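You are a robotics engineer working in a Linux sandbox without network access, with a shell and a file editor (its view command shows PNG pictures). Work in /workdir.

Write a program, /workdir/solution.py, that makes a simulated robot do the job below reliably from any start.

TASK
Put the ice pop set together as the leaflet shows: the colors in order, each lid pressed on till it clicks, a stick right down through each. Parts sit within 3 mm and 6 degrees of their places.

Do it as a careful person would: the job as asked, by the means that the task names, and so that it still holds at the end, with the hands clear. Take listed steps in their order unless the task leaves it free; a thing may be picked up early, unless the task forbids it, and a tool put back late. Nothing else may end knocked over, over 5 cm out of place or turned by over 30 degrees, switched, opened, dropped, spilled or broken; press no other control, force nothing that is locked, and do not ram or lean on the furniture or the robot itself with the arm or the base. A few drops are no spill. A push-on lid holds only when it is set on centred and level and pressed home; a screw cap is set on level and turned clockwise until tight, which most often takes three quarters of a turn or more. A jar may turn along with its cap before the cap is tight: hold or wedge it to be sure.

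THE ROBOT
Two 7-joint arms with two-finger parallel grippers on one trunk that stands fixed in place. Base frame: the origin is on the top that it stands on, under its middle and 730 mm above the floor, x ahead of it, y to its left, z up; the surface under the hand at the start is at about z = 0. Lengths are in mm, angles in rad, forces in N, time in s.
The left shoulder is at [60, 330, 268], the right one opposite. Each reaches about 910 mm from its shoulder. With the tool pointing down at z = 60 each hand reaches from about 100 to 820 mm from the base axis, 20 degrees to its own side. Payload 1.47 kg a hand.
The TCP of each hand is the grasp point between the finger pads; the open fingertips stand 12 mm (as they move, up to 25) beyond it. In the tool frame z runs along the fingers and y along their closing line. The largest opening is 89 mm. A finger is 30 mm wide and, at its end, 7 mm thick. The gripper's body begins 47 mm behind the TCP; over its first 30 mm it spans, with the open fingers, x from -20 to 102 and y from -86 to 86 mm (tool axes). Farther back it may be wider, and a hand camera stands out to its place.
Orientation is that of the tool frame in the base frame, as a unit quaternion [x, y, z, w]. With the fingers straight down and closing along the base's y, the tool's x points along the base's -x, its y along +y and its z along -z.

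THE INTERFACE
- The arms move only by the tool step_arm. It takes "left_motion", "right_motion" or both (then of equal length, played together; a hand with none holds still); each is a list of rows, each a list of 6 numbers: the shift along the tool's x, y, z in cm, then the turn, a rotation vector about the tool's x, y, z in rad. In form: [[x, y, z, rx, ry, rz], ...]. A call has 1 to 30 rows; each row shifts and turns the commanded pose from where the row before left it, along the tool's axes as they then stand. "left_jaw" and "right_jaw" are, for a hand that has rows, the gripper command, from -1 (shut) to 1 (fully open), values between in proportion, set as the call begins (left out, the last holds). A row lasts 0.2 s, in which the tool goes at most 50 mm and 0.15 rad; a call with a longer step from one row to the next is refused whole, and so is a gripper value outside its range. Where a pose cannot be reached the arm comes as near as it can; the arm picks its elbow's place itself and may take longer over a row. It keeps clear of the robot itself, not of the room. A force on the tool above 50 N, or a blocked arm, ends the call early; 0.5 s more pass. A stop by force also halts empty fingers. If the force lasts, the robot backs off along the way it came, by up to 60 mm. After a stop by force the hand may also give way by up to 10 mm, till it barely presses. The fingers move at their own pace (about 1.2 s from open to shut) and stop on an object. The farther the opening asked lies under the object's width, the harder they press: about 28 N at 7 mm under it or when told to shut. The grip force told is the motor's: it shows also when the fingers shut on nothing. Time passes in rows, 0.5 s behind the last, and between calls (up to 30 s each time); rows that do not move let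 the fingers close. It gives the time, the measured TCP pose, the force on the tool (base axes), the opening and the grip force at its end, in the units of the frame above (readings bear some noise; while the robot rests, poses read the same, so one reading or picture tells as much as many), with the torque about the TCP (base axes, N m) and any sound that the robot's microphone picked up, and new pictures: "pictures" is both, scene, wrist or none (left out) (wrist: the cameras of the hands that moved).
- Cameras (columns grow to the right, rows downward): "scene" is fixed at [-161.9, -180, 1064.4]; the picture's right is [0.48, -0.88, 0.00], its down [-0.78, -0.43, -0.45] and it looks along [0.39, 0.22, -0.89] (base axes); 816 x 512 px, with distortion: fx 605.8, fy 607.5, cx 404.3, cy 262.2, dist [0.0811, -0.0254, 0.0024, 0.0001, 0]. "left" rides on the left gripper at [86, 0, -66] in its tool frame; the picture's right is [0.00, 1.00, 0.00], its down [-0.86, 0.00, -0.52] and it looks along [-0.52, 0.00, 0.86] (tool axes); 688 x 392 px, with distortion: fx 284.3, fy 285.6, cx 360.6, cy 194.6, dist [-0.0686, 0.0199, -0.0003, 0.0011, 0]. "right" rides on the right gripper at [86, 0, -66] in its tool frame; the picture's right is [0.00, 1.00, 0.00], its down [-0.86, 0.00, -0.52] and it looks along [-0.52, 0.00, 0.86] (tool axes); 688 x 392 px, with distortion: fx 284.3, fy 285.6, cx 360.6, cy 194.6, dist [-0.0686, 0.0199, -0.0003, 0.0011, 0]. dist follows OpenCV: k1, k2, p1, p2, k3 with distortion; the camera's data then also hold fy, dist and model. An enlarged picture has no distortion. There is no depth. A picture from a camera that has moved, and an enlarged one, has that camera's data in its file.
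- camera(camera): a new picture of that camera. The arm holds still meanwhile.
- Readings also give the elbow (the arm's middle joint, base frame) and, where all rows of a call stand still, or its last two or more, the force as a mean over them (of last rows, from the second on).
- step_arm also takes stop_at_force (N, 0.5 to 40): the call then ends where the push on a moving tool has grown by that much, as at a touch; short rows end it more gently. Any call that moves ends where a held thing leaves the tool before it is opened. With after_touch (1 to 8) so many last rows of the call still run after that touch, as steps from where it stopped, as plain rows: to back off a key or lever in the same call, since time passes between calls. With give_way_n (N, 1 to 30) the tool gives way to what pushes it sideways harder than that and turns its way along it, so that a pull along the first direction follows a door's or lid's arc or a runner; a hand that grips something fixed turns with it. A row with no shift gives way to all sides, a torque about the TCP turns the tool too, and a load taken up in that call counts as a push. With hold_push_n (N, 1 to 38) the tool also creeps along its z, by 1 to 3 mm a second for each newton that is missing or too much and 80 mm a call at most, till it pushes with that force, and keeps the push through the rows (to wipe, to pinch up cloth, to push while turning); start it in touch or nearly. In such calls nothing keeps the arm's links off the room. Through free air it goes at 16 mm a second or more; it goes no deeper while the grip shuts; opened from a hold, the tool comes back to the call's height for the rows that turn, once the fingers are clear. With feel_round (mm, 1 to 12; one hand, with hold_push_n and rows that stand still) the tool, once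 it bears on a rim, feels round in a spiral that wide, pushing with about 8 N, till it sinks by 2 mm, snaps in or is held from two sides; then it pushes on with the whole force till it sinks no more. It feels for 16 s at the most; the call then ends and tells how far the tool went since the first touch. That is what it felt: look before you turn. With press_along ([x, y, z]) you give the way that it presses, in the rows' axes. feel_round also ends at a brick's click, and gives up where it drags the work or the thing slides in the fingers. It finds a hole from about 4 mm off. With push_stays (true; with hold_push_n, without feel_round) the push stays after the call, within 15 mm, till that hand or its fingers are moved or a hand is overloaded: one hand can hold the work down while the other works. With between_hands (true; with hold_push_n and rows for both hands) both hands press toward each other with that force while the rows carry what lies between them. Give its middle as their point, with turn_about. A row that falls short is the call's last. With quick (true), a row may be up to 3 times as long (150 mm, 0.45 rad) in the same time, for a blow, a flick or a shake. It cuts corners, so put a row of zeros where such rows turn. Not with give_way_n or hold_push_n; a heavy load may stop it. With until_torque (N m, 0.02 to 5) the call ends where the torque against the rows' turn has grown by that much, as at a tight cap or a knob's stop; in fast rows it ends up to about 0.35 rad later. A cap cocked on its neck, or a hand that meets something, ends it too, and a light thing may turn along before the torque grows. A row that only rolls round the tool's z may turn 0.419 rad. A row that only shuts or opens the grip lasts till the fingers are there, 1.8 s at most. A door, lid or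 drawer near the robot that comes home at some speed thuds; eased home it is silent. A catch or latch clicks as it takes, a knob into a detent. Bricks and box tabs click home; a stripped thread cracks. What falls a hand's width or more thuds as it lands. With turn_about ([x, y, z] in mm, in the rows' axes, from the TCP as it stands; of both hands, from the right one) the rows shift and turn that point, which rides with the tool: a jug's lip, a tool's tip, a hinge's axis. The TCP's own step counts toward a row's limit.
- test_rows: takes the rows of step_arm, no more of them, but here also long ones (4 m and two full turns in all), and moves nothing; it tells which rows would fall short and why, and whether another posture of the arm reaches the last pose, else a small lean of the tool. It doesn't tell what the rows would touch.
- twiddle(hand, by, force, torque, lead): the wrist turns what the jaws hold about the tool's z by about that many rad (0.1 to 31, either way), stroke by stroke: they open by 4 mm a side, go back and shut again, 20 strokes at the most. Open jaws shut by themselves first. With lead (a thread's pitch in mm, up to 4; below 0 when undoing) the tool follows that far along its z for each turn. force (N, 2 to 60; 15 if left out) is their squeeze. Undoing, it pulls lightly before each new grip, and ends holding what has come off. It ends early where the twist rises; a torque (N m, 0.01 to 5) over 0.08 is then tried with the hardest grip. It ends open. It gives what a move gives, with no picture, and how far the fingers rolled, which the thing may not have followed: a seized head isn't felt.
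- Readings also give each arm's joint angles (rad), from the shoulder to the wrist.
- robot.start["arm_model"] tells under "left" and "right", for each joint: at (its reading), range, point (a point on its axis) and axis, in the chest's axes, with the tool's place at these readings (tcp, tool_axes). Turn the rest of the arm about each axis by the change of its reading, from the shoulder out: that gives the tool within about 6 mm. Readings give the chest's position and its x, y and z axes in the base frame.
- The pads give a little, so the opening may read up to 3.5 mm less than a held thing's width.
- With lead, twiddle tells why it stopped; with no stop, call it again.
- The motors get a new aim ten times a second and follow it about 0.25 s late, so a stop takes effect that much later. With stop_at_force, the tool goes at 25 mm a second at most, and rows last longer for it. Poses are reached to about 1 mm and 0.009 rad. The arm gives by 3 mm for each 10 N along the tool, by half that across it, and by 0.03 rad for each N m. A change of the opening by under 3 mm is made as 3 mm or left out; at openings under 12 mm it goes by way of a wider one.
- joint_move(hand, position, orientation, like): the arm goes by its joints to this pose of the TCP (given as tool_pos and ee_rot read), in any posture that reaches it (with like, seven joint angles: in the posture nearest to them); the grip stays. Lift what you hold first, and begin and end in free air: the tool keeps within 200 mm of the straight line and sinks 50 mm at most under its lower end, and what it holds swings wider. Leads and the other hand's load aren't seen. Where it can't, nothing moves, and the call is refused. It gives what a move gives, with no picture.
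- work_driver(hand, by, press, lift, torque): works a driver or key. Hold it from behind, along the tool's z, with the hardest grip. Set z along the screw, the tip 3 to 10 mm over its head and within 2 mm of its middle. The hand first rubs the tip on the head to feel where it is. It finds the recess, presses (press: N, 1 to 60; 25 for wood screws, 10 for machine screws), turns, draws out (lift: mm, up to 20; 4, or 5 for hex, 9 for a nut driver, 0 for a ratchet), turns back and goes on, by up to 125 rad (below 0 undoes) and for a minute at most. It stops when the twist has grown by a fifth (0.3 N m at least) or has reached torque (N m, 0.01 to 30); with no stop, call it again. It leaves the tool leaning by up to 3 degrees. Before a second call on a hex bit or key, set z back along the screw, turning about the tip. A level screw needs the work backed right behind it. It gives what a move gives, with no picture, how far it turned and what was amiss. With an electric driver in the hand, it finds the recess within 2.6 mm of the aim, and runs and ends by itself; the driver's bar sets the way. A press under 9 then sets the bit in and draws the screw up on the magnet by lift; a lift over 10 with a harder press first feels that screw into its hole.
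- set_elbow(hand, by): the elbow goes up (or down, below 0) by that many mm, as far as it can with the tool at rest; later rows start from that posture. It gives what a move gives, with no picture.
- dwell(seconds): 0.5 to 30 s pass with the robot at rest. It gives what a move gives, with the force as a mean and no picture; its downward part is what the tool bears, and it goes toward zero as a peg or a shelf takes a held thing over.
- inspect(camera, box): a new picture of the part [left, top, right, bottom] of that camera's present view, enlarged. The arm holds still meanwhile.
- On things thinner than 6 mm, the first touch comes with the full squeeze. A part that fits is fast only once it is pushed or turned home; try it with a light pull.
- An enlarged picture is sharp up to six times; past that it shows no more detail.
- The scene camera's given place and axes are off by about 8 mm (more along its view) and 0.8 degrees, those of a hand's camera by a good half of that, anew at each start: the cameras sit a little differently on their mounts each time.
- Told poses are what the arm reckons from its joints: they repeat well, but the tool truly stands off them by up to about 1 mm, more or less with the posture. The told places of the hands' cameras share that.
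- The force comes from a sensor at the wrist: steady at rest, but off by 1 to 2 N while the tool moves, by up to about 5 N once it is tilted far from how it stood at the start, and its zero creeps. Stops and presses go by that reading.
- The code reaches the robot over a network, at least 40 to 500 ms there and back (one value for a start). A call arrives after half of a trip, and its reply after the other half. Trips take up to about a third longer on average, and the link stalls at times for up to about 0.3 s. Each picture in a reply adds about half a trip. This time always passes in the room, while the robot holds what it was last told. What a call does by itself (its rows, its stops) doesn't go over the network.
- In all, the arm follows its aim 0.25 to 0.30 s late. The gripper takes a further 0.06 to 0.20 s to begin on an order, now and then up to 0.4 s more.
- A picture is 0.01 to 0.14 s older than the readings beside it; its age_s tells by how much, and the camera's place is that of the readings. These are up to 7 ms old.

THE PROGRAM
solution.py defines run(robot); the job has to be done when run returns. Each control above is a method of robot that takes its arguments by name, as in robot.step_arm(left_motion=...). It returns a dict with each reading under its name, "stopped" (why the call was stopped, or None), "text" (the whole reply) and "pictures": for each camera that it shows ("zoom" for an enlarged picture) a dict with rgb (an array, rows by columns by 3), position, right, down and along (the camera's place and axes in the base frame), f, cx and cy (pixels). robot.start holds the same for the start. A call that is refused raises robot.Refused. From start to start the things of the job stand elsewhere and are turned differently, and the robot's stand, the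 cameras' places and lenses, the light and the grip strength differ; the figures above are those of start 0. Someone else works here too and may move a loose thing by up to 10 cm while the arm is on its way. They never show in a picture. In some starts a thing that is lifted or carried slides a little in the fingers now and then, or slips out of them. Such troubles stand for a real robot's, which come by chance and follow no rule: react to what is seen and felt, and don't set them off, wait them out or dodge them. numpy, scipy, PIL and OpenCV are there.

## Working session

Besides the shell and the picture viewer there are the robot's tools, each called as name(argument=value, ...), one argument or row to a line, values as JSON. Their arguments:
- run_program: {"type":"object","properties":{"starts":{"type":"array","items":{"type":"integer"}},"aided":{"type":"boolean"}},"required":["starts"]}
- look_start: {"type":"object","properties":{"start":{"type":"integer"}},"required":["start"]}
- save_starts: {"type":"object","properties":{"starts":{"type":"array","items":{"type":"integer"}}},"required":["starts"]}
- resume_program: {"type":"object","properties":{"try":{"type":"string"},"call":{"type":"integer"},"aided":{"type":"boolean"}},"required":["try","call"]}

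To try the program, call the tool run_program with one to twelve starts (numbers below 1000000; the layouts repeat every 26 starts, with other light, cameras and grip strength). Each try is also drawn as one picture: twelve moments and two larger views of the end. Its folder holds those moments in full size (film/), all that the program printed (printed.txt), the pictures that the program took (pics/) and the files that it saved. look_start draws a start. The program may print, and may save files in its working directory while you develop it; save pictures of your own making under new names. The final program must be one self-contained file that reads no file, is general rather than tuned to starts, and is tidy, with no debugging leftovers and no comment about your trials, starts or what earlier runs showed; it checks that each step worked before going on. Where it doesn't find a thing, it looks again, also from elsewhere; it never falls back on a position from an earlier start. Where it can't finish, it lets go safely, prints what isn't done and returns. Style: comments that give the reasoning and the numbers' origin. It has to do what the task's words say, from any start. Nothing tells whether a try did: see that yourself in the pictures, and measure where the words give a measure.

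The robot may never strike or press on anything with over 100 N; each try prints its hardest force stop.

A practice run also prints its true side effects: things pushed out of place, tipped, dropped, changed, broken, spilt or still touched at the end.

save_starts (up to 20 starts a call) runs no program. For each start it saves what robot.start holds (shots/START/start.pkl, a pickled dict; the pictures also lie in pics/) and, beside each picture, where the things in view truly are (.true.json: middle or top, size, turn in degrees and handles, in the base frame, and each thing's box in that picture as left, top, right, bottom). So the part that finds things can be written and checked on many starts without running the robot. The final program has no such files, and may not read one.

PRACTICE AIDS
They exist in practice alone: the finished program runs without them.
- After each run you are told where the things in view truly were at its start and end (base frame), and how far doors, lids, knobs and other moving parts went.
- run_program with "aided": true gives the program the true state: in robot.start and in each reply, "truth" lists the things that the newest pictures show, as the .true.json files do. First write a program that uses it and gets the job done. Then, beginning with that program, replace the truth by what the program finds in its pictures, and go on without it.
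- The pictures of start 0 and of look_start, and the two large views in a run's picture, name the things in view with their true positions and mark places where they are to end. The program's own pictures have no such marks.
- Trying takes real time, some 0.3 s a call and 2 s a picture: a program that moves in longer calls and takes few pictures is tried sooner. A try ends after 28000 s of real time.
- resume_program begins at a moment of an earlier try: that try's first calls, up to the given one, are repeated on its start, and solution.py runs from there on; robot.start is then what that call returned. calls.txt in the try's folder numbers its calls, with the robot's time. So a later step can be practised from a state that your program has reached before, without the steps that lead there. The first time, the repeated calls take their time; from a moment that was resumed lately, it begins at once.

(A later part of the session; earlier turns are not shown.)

```bash
cd /workdir && wc -l src/* && cat src/k_job.py && cat tmp/main_drop.py tmp/main_full.py tmp/main_final.py src/z_dev.py build.sh
```

```text
   325 src/a_geometry.py
   222 src/b_vision.py
   176 src/c_fitting.py
   129 src/d_finding.py
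   235 src/e_arms.py
   251 src/f_robot.py
   261 src/g_survey.py
   254 src/h_planning.py
   334 src/i_handling.py
   144 src/k_job.py
    75 src/z_dev.py
  2406 total


# ---------------------------------------------------------------------------------------------
# The job
# ---------------------------------------------------------------------------------------------

LID_ON_MOLD = 71.0      # the height of a clicked lid's edge on its mold
MOLD_FLOOR = 4.0
MOVES = 12              # the most that one part is given, with relays and mishaps
# The plate's play on the pegs and a mold's in the plate add up to nearly 4 mm. Of the 3 mm allowed,
# the stick's play in the lid takes 0.5 and the measure's doubt as much again.
CENTRED = 1.7


class Assembly(Handler):
    """Works through the leaflet."""

    def steps(self):
        """The leaflet's steps, each as a list of (part, seat)."""
        yield [(stand, Seat([self.tray], frame((x, 0, TRAY_FLOOR)), SOCKET_TOP - TRAY_FLOOR))
               for stand, x in zip(self.stands, (-SOCKET_X, SOCKET_X))]
        yield [(self.plate, Seat(self.stands, frame(STAND_TOP * UP), PEG_TOP - STAND_TOP))]
        if self.plate.pose[:3, 0] @ self.tray.pose[:3, 0] < 0:
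            self.plate.pose = self.plate.pose @ frame(yaw=180)
        yield [(mold, Seat([self.plate], frame((PITCH * (k - 2), 0, PLATE_TOP - COLLAR_UNDERSIDE)), COLLAR_UNDERSIDE))
               for k, mold in enumerate(self.molds)]
        yield [(lid, Seat([mold], frame(LID_ON_MOLD * UP), MOLD_TOP - LID_ON_MOLD))
               for lid, mold in zip(self.lids, self.molds)]
        yield [(stick, Seat([lid], frame((MOLD_FLOOR - LID_ON_MOLD) * UP), LID_TOP + LID_ON_MOLD - MOLD_FLOOR))
               for stick, lid in zip(self.sticks, self.lids)]

    def still_to_do(self):
        """What is left of the first step that is not done."""
        left = ([(part, seat) for part, seat in step if not part.seated] for step in self.steps())
        return next(filter(None, left), [])

    def next_move(self, to_do):
        """(part, plan). Ways that have failed are tried again only if there is no other."""
        while True:
            for part, seat in to_do:
                if plan := self.route(part, seat):
                    return part, plan
            if not self.failed:
                return self.make_room([part for part, _ in to_do])
            self.failed.clear()

    def move(self, part, plan):
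        """One move of a part. After a mishap the hand is emptied and the things are found again,
        so that the next move starts from what is truly there."""
        note("PLAN", part.name, plan.arm.hand, "tilt", plan.grip.tilt, "width", plan.grip.width, "cost", plan.cost, "relay" * (not plan.seat.supports), plan.pick, plan.place)
        arm, tool = plan.arm, plan.pick
        try:
            self.pick(part, plan)
            tool = plan.place
            self.place(part, plan)
        except Trouble as trouble:
            note("TROUBLE", trouble)
            lost = [trouble.thing] if isinstance(trouble, Missing) else []
            if not lost:
                self.failed.append((arm, tool))
            if arm.load:
                lost.append(part)
                with contextlib.suppress(Dropped):
                    self.put_aside(arm)
            self.let_go(arm, arm.gap + 10 * isinstance(trouble, Dropped))
            if isinstance(trouble, Dropped) and distance(part.pose, part.former) < 40:
                part.pose, lost = part.former, []       # it has hardly left its place; the next look tells
            for thing in lost:
                self.find_again(thing)
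        checkpoint(self, part.name)

    def assemble(self):
        self.floor = CRUISE - 15
        self.stands.sort(key=lambda stand: carry(inverse(self.tray.pose), stand.middle)[0])
        moves = collections.Counter()
        while to_do := self.still_to_do():
            part, plan = self.next_move(to_do)
            moves[part] += 1
            if moves[part] > MOVES:
                raise Trouble(f"the {part.name} would not go into its place")
            self.move(part, plan)
        self.centre_molds()

    def measure_set(self):
        """The way from each lid to its place over the tray. Lids and tray are measured in the same
        pictures, one picture at a time, so that the arm's errors cancel."""
        places = np.array([(PITCH * (k - 2), 0) for k in range(len(self.lids))])
        for arm in sorted(self.arms, key=lambda arm: arm.parked):
            sums, weights = np.zeros(places.shape), np.zeros(len(places))
            for view in self.circle(arm, self.tray):
                (tray, trust), *lids = [
                    fit([view], thing, Solids(self.known(thing)), (3, 3, 0, 0, 0, bool(thing.shape.period)))
                    for thing in (self.tray, *self.lids)]
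                weight = smoothstep(np.minimum([share for _, share in lids], trust), GOOD_FIT, 0.8)
                sums += weight[:, None] * [(inverse(tray) @ pose)[:2, 3] for pose, _ in lids]
                weights += weight
            if weights.min() > 1:
                note("SEEN", arm.hand, *(sums / weights[:, None] - places), weights)
                return (places - sums / weights[:, None]) @ self.tray.pose[:3, :2].T
        raise Trouble("the finished set could not be measured")

    def centre_molds(self):
        """Pressing lids and feeding sticks in shifts the molds within their play. Each that is too
        far off is taken by its lid's chimney, with the stick between the fingers, and moved back."""
        for rounds_left in range(4, -1, -1):
            off = [(k, way) for k, way in enumerate(self.measure_set()) if np.linalg.norm(way) > CENTRED]
            if not off:
                return
            for k, way in off if rounds_left else ():
                try:
                    self.nudge(self.lids[k], self.molds[k], way)
                except Trouble as trouble:
                    note("TROUBLE in nudge", trouble)
            checkpoint(self, "nudge")
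        raise Trouble("off their middles: " + ", ".join(
            f"the {self.molds[k].name} by {np.linalg.norm(way):.1f} mm" for k, way in off))

    def nudge(self, lid, mold, way):
        options = [(*self.approach(arm, grip, lid, lid.pose, CRUISE, [mold]), arm, grip)
                   for arm in self.arms for grip in GRIPS[LID] if not (grip.lean or grip.slant)]
        cost, tool, arm, grip = min(options, key=lambda option: option[0] + 10 * option[2].parked + option[3].cost)
        if not np.isfinite(cost):
            raise Blocked(f"no hand can get at the {lid.name}")
        try:
            self.grasp(lid, Plan(cost, arm, grip, lid.pose, tool), RACK_TOP)
            lid.pose = shifted(lid.pose, way)
            goal = lid.pose @ inverse(lid.grip)
            for _ in range(4):
                if np.linalg.norm((goal - arm.pose)[:2, 3]) > 0.4:
                    self.glide(arm, goal, pause=2)
            note("NUDGE", lid.name, arm.hand, way, "left", (goal - arm.pose)[:3, 3], "force", arm.force)
        except Blocked:
            self.failed.append((arm, tool))
            raise
        finally:
            self.let_go(arm, grip.opening, RACK_TOP)

    def withdraw(self):
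        """Empties the hands and takes them away from the set."""
        for arm in sorted(self.arms, key=lambda arm: not arm.load):
            with contextlib.suppress(Trouble):
                if arm.load:
                    self.put_aside(arm)
                self.park(arm)
def inject(w,chance,salt):
    R=np.random.default_rng(int(abs(w.readings['left_tool_pos'][0])*10)+int(w.arms[0].view.focal[0]*100)+salt); done=set(); pick=w.pick; tj=w.turn_joints; due={}
    def pick2(part,plan):
        pick(part,plan); due.clear()
        if part not in done and R.uniform()<chance[part.shape]: due[part]=R.integers(0,4); done.add(part)
    def tj2(arm,pose,like):
        if arm.load in due:
            due[arm.load]-=1
            if due[arm.load]<0:
                part=arm.load; due.clear(); mid=arm.joints+R.uniform()*(like-arm.joints); tj(arm,arm.kinematics.forward(mid)[0][0],mid)
                log('TROUBLE INJECT %d %d %d'%tuple(part.middle))
                w.robot.step_arm(**{arm.hand+'_motion':[[0.]*6]*3,arm.hand+'_jaw':min(2*(arm.gap+9)/WIDEST-1,1)})
                w.glide(arm,gap=0,pause=8)
        return tj(arm,pose,like)
    w.pick,w.turn_joints=pick2,tj2
def run(robot):
    import traceback
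    w=Assembly(Spy(robot)); w.dev_start={k:v for k,v in robot.start.items() if k!='pictures'}
    keepv=[]; look=w.look
    def look2(arm):
        v=look(arm); keepv.append((w.robot.n,arm.hand,dict((k,x) for k,x in w.readings.items() if k not in('pictures',)))); return v
    w.look=look2
    try:
        try: w.find_everything()
        finally: pickle.dump(dict(keep=keepv,start=w.dev_start,sides=w.sides,things=[(th.name,th.pose) for th in w.things],mounts=[a.mount for a in w.arms]),open('survey.pkl','wb'))
        checkpoint(w,'survey')
        inject(w,{STAND:.4,PLATE:.4,MOLD:.25,LID:.25,STICK:.35},1)
        w.assemble(); w.withdraw()
    except Exception:
        log(traceback.format_exc()); print(traceback.format_exc()[-150:])
def run(robot):
    import traceback
    w=Assembly(Spy(robot)); w.dev_start={k:v for k,v in robot.start.items() if k!='pictures'}
    keepv=[]; look=w.look
    def look2(arm):
        v=look(arm); keepv.append((w.robot.n,arm.hand,dict((k,x) for k,x in w.readings.items() if k not in('pictures',)))); return v
    w.look=look2
    try:
        try: w.find_everything()
        finally: pickle.dump(dict(keep=keepv,start=w.dev_start,sides=w.sides,things=[(th.name,th.pose) for th in w.things],mounts=[a.mount for a in w.arms]),open('survey.pkl','wb'))
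        checkpoint(w,'survey')
        w.assemble(); w.withdraw()
    except Exception:
        log(traceback.format_exc()); print(traceback.format_exc()[-300:])


def run(robot):
    job = Assembly(robot)
    try:
        job.find_everything()
        job.assemble()
    except Trouble as trouble:
        print(f"Not finished: {trouble}.")
        parts = [*job.stands, job.plate, *job.molds, *job.lids, *job.sticks]
        print("Not in place:", ", ".join(part.name for part in parts if not part.seated) or "none")
    finally:
        job.withdraw()


# DEV
import pickle, time, builtins, warnings
warnings.filterwarnings('ignore',message='Gimbal')
LOG=open('log.txt','w')
def log(*a): builtins.print(*a,file=LOG,flush=True)
def note(*args):
    out=[]
    for a in args:
        if isinstance(a,np.ndarray) and a.shape==(4,4):
            out.append(str(np.round(np.r_[a[:3,3],Rotation.from_matrix(a[:3,:3]).as_euler('ZYX',degrees=True)],1).tolist()))
        elif isinstance(a,(np.ndarray,tuple)): out.append(str(np.round(np.array(a,float),2).tolist()))
        elif isinstance(a,(float,np.floating)): out.append('%.2f'%a)
        else: out.append(str(a))
    log(*out)
class Spy:
    def __init__(s,robot):
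        s.r=robot; s.start=robot.start; s.Refused=robot.Refused; s.n=0
    def __getattr__(s,name):
        def f(**k):
            try: r=getattr(s.r,name)(**k)
            except s.r.Refused as e:
                s.n+=1; log('   #%d REFUSED'%s.n,name,{a:np.round(b,2).tolist() if isinstance(b,list) else b for a,b in k.items() if 'motion' not in a},e); raise
            s.n+=1
            if name=='test_rows': return r
            extra=[l[:120] for l in r['text'].split('\n') if l and not l.startswith('stopped') and not l.startswith(('left_','right_','chest','time_s','truth')) and 'joints allow' not in l]
            h=k.get('hand') or k.get('camera') or ('left' if 'left_motion' in k else 'right')
            if name in('step_arm','joint_move'):
                log('   #%d t=%.1f %s %s'%(s.n,r['time_s'],name[:5],h[0]),r[h+'_tool_pos'],'F',r[h+'_contact_force'],'gap',r[h+'_finger_gap'],'q',np.round(r[h+'_joint angles'],2).tolist(),{a:b for a,b in k.items() if a not in('hand','position','orientation','like') and 'motion' not in a} or '',(r['stopped'] or '')[:75],extra or '')
            elif name in('camera','inspect'): log('   #%d'%s.n,name,h,k.get('box',''))
            return r
        return f
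import os
KEPT=[0]
def keep(view,thing,others):
    KEPT[0]+=1; os.makedirs('fits',exist_ok=True)
    im=np.clip(view.rgb*view.gray,0,255).astype(np.uint8)[:,:,::-1].copy(); raw=im.copy()
    e=Edges(view,thing,Solids(others+view.robot))
    if len(e.points):
        e.match(thing.pose,3); m=e.misses(thing.pose); p=view.project(carry(thing.pose,e.points))
        for q,w,mm in zip(p,e.weight,m):
            cv2.circle(im,tuple(np.rint(q*16).astype(int)),14,(0,255,0) if w>.5 and abs(mm)<0.8+0.2*view.scale_at(thing.middle) else ((0,255,255) if w>.5 else (255,0,255)),-1,cv2.LINE_AA,4)
    cv2.putText(im,'%d %s'%(KEPT[0],thing.name),(5,20),0,.7,(255,255,255),2)
    cv2.imwrite('fits/%03d.jpg'%KEPT[0],im); log('      fit picture',KEPT[0])
def keep_case(view,thing,others,spread,about):
    os.makedirs('cases',exist_ok=True)
    pickle.dump(dict(n=KEPT[0]+1,f=view.focal[0],told=view.told,mount=view.arm.mount,gap=view.arm.gap,gray=view.gray,thing=(thing.name,thing.pose),others=[(t.name,t.pose) for t in others],spread=spread,about=about,held=thing is view.arm.load),open('cases/%03d.pkl'%(KEPT[0]+1),'wb'))
def state_of(w):
    return dict(things=[(t.name,t.pose,t.seated) for t in w.things],more=[(t.base and w.things.index(t.base),t.former) for t in w.things],stands=[w.things.index(s) for s in w.stands],mounts=[a.mount for a in w.arms],sides=w.sides,start=w.dev_start,n=w.robot.n,readings={k:v for k,v in w.readings.items() if k!='pictures'})
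def checkpoint(w,name):
    pickle.dump(state_of(w),open('cp_%03d.pkl'%w.robot.n,'wb')); log('CHECKPOINT',w.robot.n,name,'t',w.readings['time_s'],'cpu %.0f'%time.process_time())
def restore(cls,robot,path):
    S=pickle.load(open(path,'rb')); spy=Spy(robot); spy.start=dict(S['start']); spy.start.update(robot.start); spy.start.update(S['readings']); spy.n=S['n']
    w=cls(spy); w.dev_start=S['start']; w.sides=S['sides']
    for t,(n,p,s) in zip(w.things,S['things']): t.pose,t.seated=p,s
    for t in w.things:
        if t.seated: t.base=w.tray
    for t,(b,f) in zip(w.things,S.get('more',[])): t.base,t.former=b and w.things[b],f
    w.floor=85
    w.stands=[w.things[k] for k in S['stands']]
    for a,m in zip(w.arms,S['mounts']): a.mount=m
    for a in w.arms: w.look(a)
    return w
def truth_in_tray(robot):
    T=[]
    for c in ('scene','left','right'):
        r=robot.camera(camera=c)['truth']; T+=r if isinstance(r,list) else r['things']
    T={(t['name'],tuple(t['centre'])):t for t in T}
    tray=[t for t in T.values() if t['name']=='drip tray'][0]; F=inverse(frame(tray['centre'],tray['yaw']))
    out=[]
    for (n,c),t in sorted(T.items()):
        p=carry(F,c); pitch=138 if 'stand' in n else 50
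        if abs(p[1])<20 and n!='drip tray' and 'stick' not in n: out.append('%s(%.1f %.1f)'%(n[:3]+n[-3],p[0]-pitch*round(p[0]/pitch),p[1]))
    log('TRUTH tray',tray['centre'],tray['yaw'],*out)
#!/bin/bash
cd /workdir; cat src/[a-y]_*.py src/z_dev.py $1 > solution.py; python -m pyflakes solution.py 2>/dev/null; python -c "import ast;ast.parse(open('solution.py').read())"; wc -l solution.py
```

```bash
cd /workdir && cat src/h_planning.py
```

```text
# ---------------------------------------------------------------------------------------------
# Planning: which hand takes a part, and how
# ---------------------------------------------------------------------------------------------

CRUISE = 100.0          # fingertips and loads travel this high, above the loose parts (82 at most)
LID_TIPS_BACK = 40.0    # a lid let go on its edge at this lean settles upright; by its shape, up to 64


class Grip:
    """A way to hold a part that has that lean (and spin about its own z): where it is that wide, at
    that point of it. The fingers' lowest corner comes depth mm below the point. A tilted hand reaches
    nearer or farther, but has less of its pads on the part. With shy, the point lies that share of
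    the way over to their foremost corner, which keeps them back from a column that the part stands
    against. A fallen part is taken with the hand tilted one way and set upright with it tilted the
    other, so half its lean is the best tilt. A tight grip only lifts it out of a tight place."""

    def __init__(self, width, point, depth, tilt, yaw=0.0, lean=0.0, spin=0.0, cost=0.0, shy=0.0, tight=False):
        self.width, self.tilt, self.lean = width, tilt, lean
        self.opening = min(width + (8 if tight else 16), WIDEST)
        self.pinch = np.r_[0.0, 0.0, point][-3:]
        # These grips serve under the robot's shoulder, so their way up has to slant.
        self.slant = 0.7 * bool(shy or (abs(tilt) > 40 and not lean))
        self.cost = cost + abs(abs(tilt) - (0 if tight else lean / 2)) / 2 + 40 * self.slant + 10 * shy
        sin, cos = np.sin(np.radians(tilt)), np.cos(np.radians(tilt))
        # The point lies on the pads, as far from their ends as from one of their sides.
        inset = depth / (cos + abs(sin))
        across = np.sign(sin) * (15 - inset) * (1 - 2 * shy)
        rest = frame(pitch=lean) @ frame(yaw=spin)
        self.tool = (inverse(rest) @ tool_down(carry(rest, self.pinch), yaw, tilt)
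                     @ frame((across, 0, inset - fingertip_reach(width))))

    def fits(self, gap):
        """The opening reads up to 3.5 mm under a held thing's width."""
        return max(self.width - 4.5, 2) < gap < self.width + 2


def way_up(tool, slant):
    """A hand's way for each mm of height; on a slant it also draws back."""
    return UP - slant * unit(tool[:3, 2] * (1, 1, 0))


def grips(width, point, depth, tilts=(0, 15, -15, 23, -23, 30, -30, 45, 60), **how):
    return [Grip(width, point, depth, tilt, **how) for tilt in tilts]


# With its camera upward a hand can tilt by 65 degrees over the table, with it downward by 35.
GRIPS = {
    STAND: (grips(12, 54, 12, yaw=90) + grips(56, 57, 12, cost=6)
            + grips(12, (0, 20, 54), 9, (30, 45, 60), yaw=90, shy=1)
            + grips(12, (0, 20, 54), 9, (-30, -45), yaw=-90, shy=1)
            + grips(56, 57, 8, (30, -30, 45, -45, 60), shy=1)
            + grips(56, 50, 5.5, (0, 30, 45, 60), lean=FALLEN[STAND][0])
            + grips(56, 30, 5.5, (0, 30, 45, 60), yaw=180, lean=FALLEN[STAND][0], cost=15)
            + grips(12, (0, -14, 50), 12, (0, 45, 60), lean=90, spin=-90)),      # on its narrow side
    PLATE: (grips(56, 5, 3.5, [0])
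            + grips(56, 7.5, 3, (0, 20, -20), cost=8)               # when it lies askew on something
            + grips(56, (45, 0, 7.5), 3, (0, 20, -20), cost=30)),
    MOLD: (grips(37, 74, 6.5)                   # by the neck, which stays above the plate
           + grips(43, 64, 8, (30, -30, 45, -45, 60), shy=1)
           + grips(43, 64, 14, (0, 22, 37, 52), lean=FALLEN[MOLD][0])
           + grips(43, 64, 14, (0, 30, 50), yaw=180, lean=FALLEN[MOLD][0], cost=15)
           + grips(30, 20, 9, (-35, -42), yaw=180, lean=180, shy=1)),
    LID: (grips(16, 18.5, 6)                    # by the chimney; the tips press on the deck
          + grips(44.3, 10, 1.6, (30, -30), shy=0.5, cost=30)
          + grips(44.3, 6, 9, (0, 65), lean=FALLEN[LID][0])
          + grips(44.3, 6, 9, (0, -35), yaw=180, lean=FALLEN[LID][0])
          + grips(44.3, 6, 7, [20], lean=180)),
    STICK: (grips(6, STICK_LENGTH - 15, 10, (0, 15, -15, 30, -30))
            + grips(6, STICK_LENGTH - 25, 2.2, (30, 45, 60), lean=90)
            + grips(6, STICK_LENGTH / 2, 2.2, (0, 30, 60), lean=90)),
}


def tight_grips(lean, *holds, yaws=(0, 180)):
    """Tight grips for each (width, point, depth), from both sides."""
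    return [grip for hold, yaw in itertools.product(holds, yaws)
            for grip in grips(*hold, (0, 15, 30, 45, 60, -15, -30), yaw=yaw, lean=lean, tight=True)]


# Anywhere along the part, or from end to end.
TIGHT_GRIPS = {
    STAND: (tight_grips(FALLEN[STAND][0], (56, 4, 8), (56, 30, 6.5), (56, 62, 4.5))
            + tight_grips(FALLEN[STAND][0], *((82, (0, y, 41), 6.2) for y in (-PEG_Y, PEG_Y)), yaws=(90, 270))),
    PLATE: [],
    MOLD: (tight_grips(FALLEN[MOLD][0], (27.5, 6, 7), (32, 35, 7), (37, 75, 7))
           + tight_grips(FALLEN[MOLD][0], (80, 40, 6), yaws=(90, 270))
           + tight_grips(180, (27.5, 6, 7), yaws=[0])),
    LID: tight_grips(FALLEN[LID][0], (44.3, 6, 5)) + tight_grips(180, (44.3, 6, 5), yaws=[0]),
    STICK: tight_grips(90, *((6, STICK_LENGTH - back, 2.2) for back in (5, 25, 45, STICK_LENGTH / 2))),
}


class Seat:
    """Where a part goes: at offset from the middle of its supports, depth mm after it enters.
    A seat without supports is a spot on the table; there it may be let go in another pose."""

    def __init__(self, supports, offset, depth=0.0, slanted=None):
        self.supports, self.offset, self.depth, self.slanted = supports, offset, depth, slanted

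    @property
    def pose(self):
        if len(self.supports) == 2:
            first, second = (support.pose[:3, 3] for support in self.supports)
            x, y, _ = second - first
            return frame((first + second) / 2, np.degrees(np.arctan2(y, x))) @ self.offset
        return self.supports[0].pose @ self.offset if self.supports else self.offset

    @property
    def release(self):
        return self.pose if self.slanted is None else self.slanted

    @property
    def rise(self):
        """From seated to the height at which the part arrives."""
        return max(CRUISE - self.pose[2, 3], self.depth + 35) if self.supports else CRUISE


def spot_for(part, place, lean):
    """A seat on the table for a part that is let go with that lean."""
    release = place @ part.shape.lying(lean)
    return Seat([], place @ part.shape.lying(0), slanted=release) if lean < 45 else Seat([], release)


# Which hand takes the part with which grip from which pose, and how the tool stands at both ends.
Plan = collections.namedtuple("Plan", "cost arm grip start pick place seat", defaults=(None, None))


class Planner(Survey):
    """Plans how a part gets to its seat."""

    def __init__(self, robot):
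        super().__init__(robot)
        self.failed = []            # (arm, tool pose) that did not work

    def approach(self, arm, grip, part, pose, rise, but=(), slant=0.0):
        """The cost and tool pose of the best way to come down on a part that lies so, of those
        that its symmetry allows."""
        tools = np.array([pose @ frame(yaw=turn) @ grip.tool
                          for turn in np.arange(0, 360, part.shape.period or 15)])
        tools = [tool for tool in tools if tool[2, 2] < -0.3 and abs(tool[2, 1]) < 0.35
                 and not any(who is arm and distance(tool, bad) < 25 and angle_between(tool, bad) < 20
                             for who, bad in self.failed)]
        if not tools:
            return np.inf, None
        joints, reached = self.reach(arm, [shifted(tool, height * way_up(tool, slant)) for tool in tools
                                           for height in (0, 15, rise / 2, rise)])
        joints, reached = joints.reshape(-1, 4, 7), reached.reshape(-1, 4).all(1)
        reached &= abs(np.diff(joints, axis=1)).max((1, 2)) < 0.8
        if not reached.any():
            return np.inf, None
        tools, joints, kin = np.array(tools)[reached], joints[reached], arm.kinematics
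        room = self.room(arm, grip.opening, [part, *but], floor=0.0)
        clear = room.clearance(joints.reshape(-1, 7), True).reshape(-1, 4)
        if slant:
            room = self.room(arm, grip.width, [part], load_balls(part.shape, inverse(grip.tool)), floor=0.0)
            clear[:, 2] = np.minimum(clear[:, 2], room.clearance(joints[:, 2]))
        slack = np.minimum(joints - kin.low, kin.high - joints).min((1, 2))
        costs = (np.where(clear.min(1) > 2, np.maximum(20 - clear, 0).sum(1) / 2, np.inf)
                 + 40 * np.maximum(0.3 - slack, 0) + 20 * np.maximum(1.1 - joints[..., 3].min(1), 0)
                 + 40 * abs(tools[:, 2, 1]) + abs(joints[:, 0, 6] - arm.joints[6]) / 4)
        return costs.min(), tools[costs.argmin()]

    def ways_to(self, part, pose, choices=(GRIPS,)):
        """The first half of a plan for each way to take the part from that pose, best first."""
        starts = [pose] + [restated(STICK, pose, reverse=True)] * int(part.shape is STICK and lean_of(pose) > 45)
        ways = []
        for start, arm, grip in itertools.product(starts, self.arms, sum((each[part.shape] for each in choices), [])):
            if abs(lean_of(start) - grip.lean) < 75:
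                cost, tool = self.approach(arm, grip, part, start, CRUISE, slant=grip.slant)
                if np.isfinite(cost):
                    ways.append(Plan(cost + grip.cost, arm, grip, start, tool))
        return sorted(ways, key=lambda way: way.cost)

    def approach_seat(self, arm, grip, part, seat):
        """Like approach, for the seat. A part that lay on its side is first stood on the table, to be
        taken anew where the camera sees it well; a stick alone cannot stand. A slanting grip is a last
        resort for a seat, and so is a tilted one for a lid, which level fingertips press most evenly."""
        pressed = part.shape is LID and bool(seat.supports)
        if seat.supports and ((grip.lean and part.shape is not STICK) or (pressed and grip.width > 16)):
            return np.inf, None
        cost, tool = self.approach(arm, grip, part, seat.release, seat.rise, seat.supports * pressed)
        return cost + 80 * bool(seat.supports and grip.slant) + 60 * bool(pressed and grip.tilt), tool

    def plan(self, part, ways, seat):
        """The best plan to take the part to the seat in one of these ways; None if there is none."""
        best = None
        for way in ways:
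            if not (best and best.cost < way.cost):
                cost, place = self.approach_seat(way.arm, way.grip, part, seat)
                if way.cost + cost < (best.cost if best else np.inf):
                    best = way._replace(cost=way.cost + cost, place=place, seat=seat)
        return best

    def free_spots(self, part, lean=0.0):
        """Seats on the table with room round them, those nearest to the part and tray first."""
        spots = np.array(list(itertools.product(range(-100, 640, 30), range(-660, 661, 30), [0.0])))
        yaws = np.arange(0, 360 if lean > 10 else part.shape.period or 1, 45)
        # Its footprint is taken for a row of discs.
        half = abs(carry(part.shape.lying(lean), part.shape.corners)).max(0) * (1, 1, 0)
        radius = half[:2].min()
        spine = np.linspace(-1, 1, 1 + 2 * int(half.max() / radius))[:, None] * np.maximum(half - radius, 0)
        discs = spots[:, None, None] + [carry(frame(15 * UP, yaw), spine) for yaw in yaws]
        room = Solids(self.known(part) + self.fixed).distance(discs, radius + 70)
        for normal, place, _ in self.sides:
            room = np.minimum(room, place - discs @ normal - 30)
        room = room.min(2) - radius
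        detour = sum(np.linalg.norm(spots - thing.pose[:3, 3], axis=1) for thing in (part, self.tray))
        chosen = []
        for k in np.argsort(detour / 8 - np.minimum(room.max(1), 70)):
            if room[k].max() > 25 and all(np.linalg.norm(spots[k] - spots[other]) > 60 for other in chosen):
                chosen.append(k)
        return [spot_for(part, frame(spots[k], yaw), lean) for k in chosen[:25] for yaw in yaws[room[k] > 25]]

    def route(self, part, seat):
        """The next move toward the seat; None if there is none. Where no one grip serves both
        ends, that is a move to a free spot from which another grip, or the other hand, goes on.
        A part that cannot be set upright from where it lies is first laid down elsewhere."""
        ways = self.ways_to(part, part.pose)
        best = self.plan(part, ways, seat)
        lowest = best.cost if best else np.inf
        upright = LID_TIPS_BACK if part.shape is LID and lean_of(part.pose) > 75 else 0
        leans = [upright] * (part.shape is not STICK)
        if part.shape is STICK or lean_of(part.pose) > 10:
            leans += FALLEN[part.shape][:1]
        for lean in leans if ways else ():
            for count, stop in enumerate(self.free_spots(part, lean) if lean == upright or not best else ()):
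                if lowest < 40 + 4 * count:
                    break
                goal = seat
                if lean != upright and part.shape is not STICK:
                    goal = spot_for(part, stop.pose @ inverse(part.shape.lying(lean)), upright)
                first = self.plan(part, ways, stop)
                second = first and self.plan(part, self.ways_to(part, stop.pose), goal)
                if second and first.cost + second.cost + 30 < lowest:
                    best, lowest = first, first.cost + second.cost + 30
        return best

    def make_room(self, parts):
        """(part, plan) for when none of these parts can go on from where it is. One of them is taken
        out into the open just as it lies; failing that, a loose neighbour is taken out of their way."""
        def nearness(pose):
            return min(distance(pose, part.pose) for part in parts)

        loose = [thing for thing in self.known() if thing.shape in FALLEN and not (thing.seated or thing.base)]
        for thing in sorted(loose, key=lambda thing: nearness(thing.pose)):
            if nearness(thing.pose) < 100 + thing.shape.radius:
                lean = min([0] + FALLEN[thing.shape], key=lambda lean: abs(lean - lean_of(thing.pose)))
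                ways = self.ways_to(thing, thing.pose, (GRIPS, TIGHT_GRIPS))
                for spot in self.free_spots(thing, lean) if ways else ():
                    if nearness(spot.pose) > 130 + thing.shape.radius and (plan := self.plan(thing, ways, spot)):
                        return thing, plan
        raise Blocked(f"no hand can take the {parts[0].name} to its place")
```

```bash
cd /workdir && cat src/i_handling.py
```

```text
# ---------------------------------------------------------------------------------------------
# Handling: measuring a part and its seat, picking it up and setting it in
# ---------------------------------------------------------------------------------------------

GOOD_FIT = 0.4          # share of a part's edge found in the picture; wrong places stay under 0.3
TOUCH = 5.0             # N; the force sensor errs by up to 3 N while the tool moves
SLIDE = 14.0            # the most that a part is taken to have slid down in the hand unseen
SIDEWAYS_GIVE = 0.15    # mm/N, the arm's give across the tool
# A part that meets the rim of its seat is tried again at these offsets, times the width of the range
# in which it goes in. They reach farthest along the hand's heading, where the camera judges worst.
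PROBES = np.array([(0, 0, 0), (1, 0, 0), (-1, 0, 0), (0, 0.7, 0), (0, -0.7, 0), (2, 0, 0), (-2, 0, 0)])
CATCH = {STAND: 2.5, PLATE: 2.0, MOLD: 6.0, LID: 1.3, STICK: 3.0}


def landmarks(thing, near):
    """Points on the thing's edges; on a large thing only those close to that point."""
    loops = [loop for _, loop in thing.shape.marks] + [thing.shape.corners]
    points = carry(thing.pose, np.vstack(loops))
    if thing.shape.radius > 100:
        points = points[np.linalg.norm((points - near)[:, :2], axis=1) < 70]
    return points[::1 + len(points) // 60]


def top_of(thing):
    return carry(thing.pose, thing.shape.corners)[:, 2].max()


def lowest_point(tool, gap):
    return carry(tool, finger_shape(gap).corners)[:, 2].min()


class Handler(Planner):
    """Moves one part at a time."""

    # Measuring ---------------------------------------------------------------------------------

    def visible(self, arm, pose, thing, points):
        """The share of these points of the thing that the camera sees with the tool at that pose."""
        view = arm.view.with_gap(arm.gap).from_tool(pose)
        others = self.known(thing, arm.load) + self.fixed
        held = [arm.load.at(pose @ arm.load.grip)] if arm.load else []
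        seen = view.sees(points, Solids(others + held), 6)
        # A stick has no outline against another.
        alike = Solids([other for other in self.sticks if other in others and thing.shape is STICK])
        return (seen & ~alike.hide(points, 2 * points - view.eye, margin=5)).mean()

    def backdrop(self, arm, pose):
        """The share of the load's outline that has bare table behind it with the tool at that pose."""
        eye = (pose @ TOOL_TO_CAMERA)[:3, 3]
        corners = carry(pose @ arm.load.grip, arm.load.shape.corners[::3])
        points = np.linspace(corners, corners.mean(0), 3).reshape(-1, 3)
        ground = eye + (points - eye) * eye[2] / np.maximum(eye[2] - points[:, 2:], 40)
        hidden = Solids(self.known(arm.load) + self.fixed).hide(ground * (1, 1, 0), eye, 10, margin=12)
        return ((self.overhang(ground) == 0) & ~hidden).mean()

    def vantages(self, arm, pose, worth):
        """Takes the hand to the place near that pose that is worth the most, and then to two others
        if asked. The tool keeps its direction, so that the arm errs there much as at the pose."""
        heading = frame(yaw=yaw_of(pose) + 180)[:3, :3]
        shifts = np.array(list(itertools.product((-100, -50, 0, 35, 70, 110), (0, -70, 70), (0, 50, 110))), float)
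        poses = np.array([shifted(pose, heading @ shift) for shift in shifts])
        joints, reached = self.reach(arm, poses)
        load = load_balls(arm.load.shape, arm.load.grip) if arm.load else ()
        clear = self.room(arm, arm.gap, load=load).clearance(joints)
        merits = np.full(len(poses), -np.inf)
        for k in np.flatnonzero(reached & (clear > 4)):
            merits[k] = worth(poses[k]) - np.linalg.norm(shifts[k]) / 700 - max(14 - clear[k], 0) / 40
        for _ in range(3):
            best = merits.argmax()
            if not np.isfinite(merits[best]):
                return
            note("vantage", shifts[best], merits[best], clear[best])
            merits[np.linalg.norm(shifts - shifts[best], axis=1) < 60] = -np.inf
            try:
                self.go(arm, poses[best])
            except Blocked:
                continue
            yield

    def observe(self, arm, pose, thing, points):
        """Measures a resting thing from that pose, or from as near it as shows these points."""
        trouble = Blocked(f"the {arm.hand} hand cannot get a view of the {thing.name}")
        for _ in self.vantages(arm, pose, lambda tool: min(self.visible(arm, tool, thing, points), 0.85)):
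            if self.measure_resting(arm, thing, points):
                return
            trouble = Missing(thing)
        raise trouble

    def measure(self, arm, thing, points, trials, about):
        """Fits the thing to an enlarged picture of these points; None if it is not there. A trial
        is (handicap, spread): one picture leaves some motions open, so an unlikely one has to fit
        clearly better."""
        view = self.zoom(arm, points, 12)
        others = Solids(self.known(thing) + self.links(arm))
        best, lead = None, GOOD_FIT
        for handicap, spread in trials if view else ():
            if lead < 1 - handicap:
                keep_case(view, thing, self.known(thing), spread, about)
                pose, share = fit([view], thing, others, spread, about)
                note("measure", thing.name, "share", share, "pose", pose, "change", inverse(about) @ pose @ inverse(thing.pose) @ about)
                keep(view, thing.at(pose), self.known(thing))
                if share - handicap > lead:
                    best, lead = pose, share - handicap
        return best

    def measure_resting(self, arm, thing, points):
        """Measures a thing that rests on the table or in the rack, so that its height is known.
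        Tells whether it is there."""
        standing = lean_of(thing.pose) < 10
        turn = 1.0 if thing.shape.radius > 100 else 2.5 * (bool(thing.shape.period) or not standing)
        lean = 1.5 * (thing.shape is STICK and standing)        # sticks stand loosely in their holes
        about = frame(points[points[:, 2] > np.median(points[:, 2]) - 1].mean(0), yaw_of(thing.pose))
        # The narrow trial is for faint edges next to strong ones, which draw the wide one away.
        pose = self.measure(arm, thing, points, [(0, (4, 4, 0.3, lean, lean, turn)),
                                                 (0.1, (1, 1, 0.3, lean / 2, lean / 2, turn / 2))], about)
        # The plate's holes repeat, so a close look cannot tell how far it has been moved.
        if pose is None or (thing is self.plate and distance(pose, thing.pose) > 8):
            return False
        thing.pose = shifted(pose, (thing.pose[2, 3] - pose[2, 3]) * UP)
        return True

    def measure_load(self, arm, grip, near):
        """Finds how the part lies in the hand. The pads centre it and square it up between them,
        but it can slide and swing along them, downward above all. Edges behind it would pass for
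        its own, so it is held over bare table for that."""
        part = arm.load
        turn = 0.7 * bool(part.shape.period)
        swing = {PLATE: 0.6, STICK: 2.0}.get(part.shape, 1.0)
        drop = 0.5 if part.shape is STICK else 6.0      # a stick's slide looks like a swing; a touch tells
        for _ in self.vantages(arm, near, lambda tool: self.backdrop(arm, tool)):
            self.check_load(arm, grip)
            pose = self.measure(arm, part, carry(part.pose, part.shape.corners),
                                [(0, (0.8, 0.5, drop, 0.4, swing, turn)), (0.1, (3, 0.5, drop, 0.4, 4 * swing, turn)),
                                 (0.15, (6, 0.5, 6, 0.4, 10 * swing, turn))],
                                frame(carry(part.pose, grip.pinch), yaw_of(arm.pose)))
            if pose is not None:
                part.pose, part.grip = pose, inverse(arm.pose) @ pose
                return
        raise Trouble(f"the {part.name} does not lie in the hand as it should")

    def check_load(self, arm, grip):
        if not grip.fits(arm.gap):
            raise Trouble(f"the {arm.hand} hand has no proper hold of the {arm.load.name}")

    # Moving near things ------------------------------------------------------------------------

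    def align(self, arm, pose):
        """Goes to the pose, and takes up what the arm falls short of it."""
        if not self.glide(arm, pose, stride=20.0, pause=2):
            raise Blocked(f"the {arm.hand} arm was stopped: {self.readings['stopped']}")
        if distance(arm.pose, pose) > 3 or angle_between(arm.pose, pose) > 2:
            raise Blocked(f"the {arm.hand} hand did not get to {np.round(pose[:3, 3])}")
        if np.linalg.norm(arm.pose[:2, 3] - pose[:2, 3]) > 0.7:
            self.glide(arm, pose, pause=2)

    def lower(self, arm, pose):
        """Straight down to the pose, or until it touches something; tells by how much it is short
        of the pose. A true touch stops the hand twice at the same height."""
        height = np.inf
        while height - arm.pose[2, 3] > 1:
            height = arm.pose[2, 3]
            if self.glide(arm, pose, stride=5.0, stop_at_force=TOUCH):
                break
        return arm.pose[2, 3] - pose[2, 3]

    def raise_hand(self, arm, by, slant=0.0):
        self.glide(arm, shifted(arm.pose, by * way_up(arm.pose, slant)), stride=15.0, pause=2)

    def press(self, arm, force):
        """Presses straight down until a click or that force, and eases off. The arm gives sideways
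        under a load, which would drag the rack along, so the push grows in small steps, each of
        which takes that back."""
        def step(down):
            aim = shifted(line, (arm.pose[2, 3] - down - line[2, 3]) * UP)
            self.glide(arm, shifted(aim, SIDEWAYS_GIVE * (arm.force - zero) * (1, 1, 0)), pause=2)
            return (arm.force - zero)[2]

        line, zero = arm.pose, arm.force * (1, 1, 0)
        push = 0.0
        for _ in range(30):
            if self.clicked or push > force:
                break
            push = step(1.5)
        for _ in range(20):
            if push < 3:
                break
            push = step(-2.0)

    # Moving a part -----------------------------------------------------------------------------

    def grasp(self, part, plan, top):
        """Comes down on the part from above that height and shuts the jaws on it."""
        arm, grip, part.pose = plan.arm, plan.grip, plan.start
        hold = inverse(part.pose) @ plan.pick
        tips = lowest_point(plan.pick, grip.width)
        over = top + 6 - tips
        hover = max(over + 30, CRUISE + 10 - tips)
        up = way_up(plan.pick, grip.slant)
        self.set_jaws(arm, grip.opening)
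        self.observe(arm, shifted(plan.pick, hover * up), part, landmarks(part, part.middle))
        target = part.pose @ hold
        self.travel(arm, shifted(target, hover * up))
        if not self.can_glide(arm, target, shifted(target, CRUISE * up)):
            raise Blocked(f"the {arm.hand} hand cannot get down to the {part.name}")
        self.align(arm, shifted(target, over * up))
        # The last look comes from just above it: it may have been moved meanwhile.
        points = landmarks(part, part.middle)
        if self.visible(arm, arm.pose, part, points) > 0.4:
            if not self.measure_resting(arm, part, points):
                raise Missing(part)
            target = part.pose @ hold
            if distance(arm.pose, shifted(target, over * up)) > 2:
                self.align(arm, shifted(target, over * up))
        # A lying stick is so thin that the fingertips have to feel for what it lies on.
        feel = 2.0 * (part.shape is STICK and grip.lean > 0)
        short = self.lower(arm, shifted(target, -feel * UP))
        if short > 2 + feel:
            raise Blocked(f"the fingers met something on their way down to the {part.name}")
        if feel and self.readings["stopped"]:
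            self.raise_hand(arm, 0.8)
        self.glide(arm, gap=0, pause=2)
        if not grip.fits(arm.gap):
            self.glide(arm, gap=grip.opening, pause=2)
            raise Blocked(f"the fingers did not shut on the {part.name} as they should")
        part.grip = inverse(arm.pose) @ part.pose
        # Shutting has pushed it to the middle between the pads.
        part.grip[1, 3] -= carry(part.grip, grip.pinch)[1]

    def pick(self, part, plan):
        self.grasp(part, plan, top_of(part))
        plan.arm.load, part.former = part, part.pose
        self.raise_hand(plan.arm, CRUISE, plan.grip.slant)
        part.base = None
        self.check_load(plan.arm, plan.grip)

    def seated_tool(self, arm, seat):
        """The tool's pose with its load in the seat, turned as little as its symmetry allows."""
        part = arm.load
        turn = yaw_of(inverse(seat.release) @ part.pose)
        if part.shape.period:
            turn -= wrapped(turn, part.shape.period)
        return seat.release @ frame(yaw=turn) @ inverse(part.grip)

    def insert(self, part, plan, probes):
        """Measures the supports with the hand that brings the part, and sets the part in."""
        arm, seat = plan.arm, plan.seat
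        for support in seat.supports:
            self.observe(arm, shifted(plan.place, seat.rise * UP), support, landmarks(support, seat.pose[:3, 3]))
        self.measure_load(arm, plan.grip, shifted(plan.place, seat.rise * UP))
        target = self.seated_tool(arm, seat)
        self.travel(arm, shifted(target, seat.rise * UP))
        if not self.can_glide(arm, target):
            raise Blocked(f"the {arm.hand} hand cannot take the {part.name} down")
        for offset in CATCH[part.shape] * PROBES[:probes if seat.supports else 1]:
            aim = shifted(target, carry(frame(yaw=yaw_of(target)), offset))
            self.align(arm, shifted(aim, (seat.depth + SLIDE) * UP))
            self.clicked = False    # the touch alone may already snap a lid on
            short = self.lower(arm, shifted(aim, -8 * UP)) - 8
            note("touch", part.name, "off", arm.pose[:3, 3] - target[:3, 3])
            self.check_load(arm, plan.grip)
            # On a rim or a peg it stops at least 6 mm short; a stick, 58 mm.
            if -4 < short < (SLIDE if part.shape is STICK else 4):
                if part.shape is LID and seat.supports:
                    self.press(arm, 35)
                    if not self.clicked:
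                        raise Misfit(f"the {part.name} did not click")
                return
            if short > seat.depth + 2.5:        # it has slid down in the hand by that much
                part.grip = inverse(arm.pose) @ shifted(part.pose, (seat.depth - short) * UP)
            if not -5 < short - seat.depth <= 2.5:      # it needs another look
                break
            self.raise_hand(arm, 6)
        raise Misfit(f"the {part.name} does not go into its place")

    def place(self, part, plan):
        arm, seat = plan.arm, plan.seat
        for probes in (1, 3, len(PROBES)):
            try:
                self.insert(part, plan, probes)
                break
            except (Misfit, Missing) as trouble:
                if probes == len(PROBES) or not arm.load:
                    raise
                note("TROUBLE in place", trouble)
                self.raise_load(arm, seat.pose[2, 3] + seat.rise)
                if isinstance(trouble, Missing):
                    self.find_again(trouble.thing)
                    plan = plan._replace(place=self.approach_seat(arm, plan.grip, part, seat)[1])
                    if plan.place is None or not (trouble.thing.seated or trouble.thing is self.tray):
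                        raise Blocked(f"the {arm.hand} hand no longer reaches the place of the {part.name}")
        self.let_go(arm, plan.grip.width + 10)
        part.pose = frame((*part.pose[:2, 3], seat.pose[2, 3]), yaw_of(part.pose), lean_of(seat.pose))
        if seat.supports:
            part.seated, part.base = True, self.tray
        points = landmarks(part, part.middle)
        if not (self.visible(arm, arm.pose, part, points) > 0.4 and self.measure_resting(arm, part, points)):
            self.observe(arm, arm.pose, part, points)
        note("placed", part.name, "off seat", inverse(seat.pose) @ part.pose, "in tray", inverse(self.tray.pose) @ part.pose)
        if seat.supports and distance(part.pose, seat.pose) > 8:
            part.pose = seat.pose
            raise Missing(part)

    def raise_load(self, arm, level):
        """Straight up, until the load's lowest point is at that level."""
        self.raise_hand(arm, max(level - carry(arm.load.pose, arm.load.shape.corners)[:, 2].min(), 0))

    def let_go(self, arm, gap, top=0.0):
        """Opens the jaws, and goes straight up until the fingers are clear of what they held."""
        top = top_of(arm.load) if arm.load else top
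        arm.load = None
        self.glide(arm, gap=gap, pause=2)
        self.raise_hand(arm, max(max(top + 35, CRUISE + 10) - lowest_point(arm.pose, gap), 0))

    def put_aside(self, arm):
        """Sets the load down by feel, however it lies in the hand: on a free spot if the hand gets
        to one, else where it is."""
        part = arm.load
        self.raise_load(arm, RACK_TOP)
        height = arm.pose[2, 3] - carry(part.pose, part.shape.corners)[:, 2].min()
        room = self.room(arm, arm.gap + 20, floor=0.0)
        for spot, turn in itertools.product(self.free_spots(part, lean_of(part.pose)), (0, 180)):
            # The hand keeps its tilt, and turns the part as the spot has it.
            tool = frame(yaw=yaw_of(spot.pose) + turn - yaw_of(part.pose)) @ shifted(arm.pose, -part.middle)
            tool = shifted(tool, carry(spot.pose, part.shape.middle))
            tool[2, 3] = height
            joints, reached = self.reach(arm, [tool, shifted(tool, CRUISE * UP)])
            if reached.all() and room.clearance(joints, True).min() > 2:
                with contextlib.suppress(Blocked):
                    self.go(arm, shifted(tool, CRUISE * UP))
                    break
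        self.lower(arm, shifted(arm.pose, (max(height - arm.pose[2, 3] - 25, 2 - lowest_point(arm.pose, arm.gap))) * UP))
        self.let_go(arm, arm.gap + 20)
```

```bash
cd /workdir && cat tmp/sm.py | head -60; grep -n "PLAN\|TROUBLE\|CHECKPOINT" runs/040_start38/log.txt | cut -c1-230 | tail -60
```

```text
# compact summary of runs: sm.py RUNPREFIX
import sys,glob,re
for d in sorted(sum((glob.glob('/workdir/runs/%s*'%a) for a in sys.argv[1:]),[])):
    L=open(d+'/log.txt').read().split('\n'); out=[]; cur=None; n=0; low=[]
    for l in L:
        m=re.match(r'   #(\d+)',l)
        if m: n=int(m.group(1))
        if l.startswith('PLAN'):
            m=re.match(r'PLAN (.*) (left|right) tilt (\S+) width (\S+) cost (\S+) (relay)?',l); nm=m.group(1).split(); nm=nm[0][0]+nm[1][0].upper() if len(nm)>1 else nm[0][2]
            out.append(' %s%s%s%s'%(nm,'<' if m.group(2)=='left' else '>',m.group(3) if m.group(3)!='0' else '','~' if m.group(6) else ''))
        elif l.startswith('TROUBLE'): out.append(' [#%d %s]'%(n,l[8:].replace('the ','').replace('in place ','').replace('does not go into its place','misfit').replace('is not where it was','missing').replace('slipped out of hand','DROP')[:70]))
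        elif 'REFUSED' in l: out.append('!')
        elif l.startswith('test_rows') and 'every row' not in l: out.append('?')
        elif l.startswith('measure'):
            m=re.match(r'measure (.*) share (\S+)',l)
            if 0.25<float(m.group(2))<0.55: low.append('#%d %s %s'%(n,m.group(1),m.group(2)))
        elif l.startswith('calibrate'): out.append(' cal:'+' '.join(l.split(' [')[0].split()[-3:]))
        elif l.startswith('identify'):
            m=re.match(r'identify (.*) (\S+) (\S+) \[',l)
            if float(m.group(2))<0.5: low.append('id %s %s/%s'%m.groups())
        elif l.startswith('CHECKPOINT') and 'survey' in l: out.append(' survey#%d'%n)
        elif l.startswith(('SEEN','NUDGE')): out.append('\n  '+l)
        elif re.match(r'[<\w>.]*(Error|Trouble|Missing|Blocked|Dropped|Misfit|Refused)',l): out.append('\n  END #%d %s'%(n,l[:150]))
    cp=[l for l in L if l.startswith('CHECKPOINT')]
    print(d.split('/')[-1]+':',''.join(out)); 
    if low: print('  low:','; '.join(low[:14]))
    if cp: print('  ',' '.join(cp[-1].split()[-4:]))
258:TROUBLE INJECT 296 -13 159
261:TROUBLE the red mold slipped out of the hand
291:CHECKPOINT 212 red mold t 360.1 cpu 90
292:PLAN red mold left tilt 22 width 43 cost 12.08 relay [369.2, 45.5, 35.0, -140.8, -22.0, -180.0] [434.7, 0.0, 35.0, 180.0, -22.0, 180.0]
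327:CHECKPOINT 236 red mold t 401.9 cpu 92
328:PLAN red mold left tilt 37 width 43 cost 5.51 relay [438.4, 3.8, 35.4, -178.3, -37.0, 180.0] [397.3, 3.4, 70.0, 165.0, 45.4, 180.0]
365:CHECKPOINT 260 red mold t 430.3 cpu 93
366:PLAN red mold left tilt 0 width 37 cost 4.92  [411.0, 0.4, 91.7, -104.8, -0.0, 180.0] [291.2, -70.6, 111.7, -78.3, 0.0, 180.0]
406:CHECKPOINT 287 red mold t 463.6 cpu 95
407:PLAN orange mold left tilt 0 width 37 cost 7.11  [277.8, -307.5, 91.7, -90.0, -0.0, 180.0] [324.2, -107.9, 111.7, -48.7, 0.0, 180.0]
434:TROUBLE INJECT 242 -122 157
437:TROUBLE the orange mold slipped out of the hand
468:CHECKPOINT 341 orange mold t 541.2 cpu 105
469:PLAN orange mold left tilt 30 width 43 cost 34.02 relay [190.5, -189.0, 35.5, -128.6, -30.0, -180.0] [185.0, -165.0, 35.5, 135.0, -30.0, 180.0]
510:CHECKPOINT 371 orange mold t 589.1 cpu 108
511:PLAN orange mold left tilt 37 width 43 cost 3.84 relay [184.0, -156.3, 35.4, -47.1, -37.0, -180.0] [220.7, -200.7, 70.0, 135.0, 45.4, 180.0]
558:CHECKPOINT 403 orange mold t 636.6 cpu 110
559:PLAN orange mold left tilt 0 width 37 cost 5.23  [230.5, -211.0, 91.7, -90.1, -0.0, 180.0] [324.4, -108.1, 111.7, -48.8, 0.0, -180.0]
602:CHECKPOINT 431 orange mold t 670.1 cpu 111
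603:PLAN yellow mold right tilt 0 width 37 cost 5.03  [208.5, 145.1, 91.7, 75.0, -0.0, -180.0] [357.3, -145.8, 111.7, -48.8, 0.0, -180.0]
633:TROUBLE INJECT 305 -121 196
636:TROUBLE the yellow mold slipped out of the hand
665:CHECKPOINT 484 yellow mold t 746.8 cpu 121
666:PLAN yellow mold left tilt 0 width 43 cost 55.95 relay [248.0, -97.8, 41.1, -123.8, 10.9, -165.5] [183.2, -163.2, 31.1, -45.0, 0.0, 180.0]
684:TROUBLE the fingers met something on their way down to the yellow mold
687:CHECKPOINT 499 yellow mold t 773.6 cpu 124
688:PLAN yellow mold left tilt 0 width 43 cost 73.32 relay [248.3, -97.2, 41.1, 56.0, -10.9, 165.5] [163.8, -150.0, 31.1, -0.0, 0.0, 180.0]
703:TROUBLE the fingers met something on their way down to the yellow mold
706:CHECKPOINT 511 yellow mold t 792.3 cpu 127
707:PLAN yellow mold right tilt 0 width 43 cost 78.59 relay [247.6, -98.1, 41.1, -124.1, 10.9, -165.5] [184.9, -161.4, 30.8, -43.0, 0.3, 165.1]
727:TROUBLE the fingers met something on their way down to the yellow mold
730:CHECKPOINT 528 yellow mold t 816.7 cpu 130
731:PLAN yellow mold right tilt 0 width 43 cost 94.04 relay [247.8, -98.0, 41.1, 56.3, -10.9, 165.5] [184.9, -161.4, 30.8, 137.0, -0.3, -165.1]
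745:TROUBLE the fingers met something on their way down to the yellow mold
748:CHECKPOINT 539 yellow mold t 833.4 cpu 132
749:PLAN green mold right tilt 0 width 37 cost 4.85  [105.7, 126.9, 91.7, 45.0, 0.0, -180.0] [391.0, -183.7, 111.7, 11.5, 0.0, -180.0]
791:CHECKPOINT 566 green mold t 867.6 cpu 134
792:PLAN purple mold left tilt 15 width 37 cost 13.08  [15.8, -131.7, 94.7, -165.0, -15.0, -180.0] [427.9, -224.5, 114.7, -48.5, -15.0, -180.0]
837:CHECKPOINT 596 purple mold t 906.9 cpu 137
838:PLAN yellow mold left tilt 0 width 43 cost 55.69 relay [248.2, -97.5, 41.1, -123.8, 10.9, -165.5] [183.2, -163.2, 31.1, -45.0, 0.0, 180.0]
852:TROUBLE the fingers met something on their way down to the yellow mold
855:CHECKPOINT 607 yellow mold t 920.3 cpu 140
856:PLAN yellow mold left tilt 0 width 43 cost 72.80 relay [248.2, -97.2, 41.1, 55.9, -10.9, 165.5] [163.8, -150.0, 31.1, -0.0, 0.0, 180.0]
870:TROUBLE the fingers met something on their way down to the yellow mold
873:CHECKPOINT 618 yellow mold t 937.5 cpu 143
874:PLAN yellow mold right tilt 0 width 43 cost 77.93 relay [247.3, -98.2, 41.1, -124.2, 10.9, -165.5] [184.9, -161.4, 30.8, -43.0, 0.3, 165.1]
893:TROUBLE the fingers met something on their way down to the yellow mold
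896:CHECKPOINT 634 yellow mold t 960.3 cpu 146
897:PLAN yellow mold right tilt 0 width 43 cost 93.66 relay [248.1, -97.8, 41.1, 56.2, -10.9, 165.5] [184.9, -161.4, 30.8, 137.0, -0.3, -165.1]
911:TROUBLE the fingers met something on their way down to the yellow mold
914:CHECKPOINT 645 yellow mold t 977.0 cpu 148
915:PLAN yellow mold left tilt 0 width 43 cost 55.55 relay [248.2, -97.6, 41.1, -124.0, 10.9, -165.5] [230.0, -216.2, 31.1, -90.0, 0.0, 180.0]
934:TROUBLE the fingers met something on their way down to the yellow mold
937:CHECKPOINT 661 yellow mold t 998.3 cpu 151
938:PLAN yellow mold left tilt 0 width 43 cost 72.53 relay [247.8, -97.4, 41.1, 55.8, -10.9, 165.5] [163.8, -150.0, 31.1, -0.0, 0.0, 180.0]
954:TROUBLE the fingers met something on their way down to the yellow mold
957:CHECKPOINT 674 yellow mold t 1019.0 cpu 154
958:PLAN yellow mold right tilt 0 width 43 cost 77.92 relay [247.3, -98.0, 41.1, -124.3, 10.9, -165.5] [184.9, -161.4, 30.8, -43.0, 0.3, 165.1]
977:TROUBLE the fingers met something on their way down to the yellow mold
980:CHECKPOINT 690 yellow mold t 1041.4 cpu 157
```

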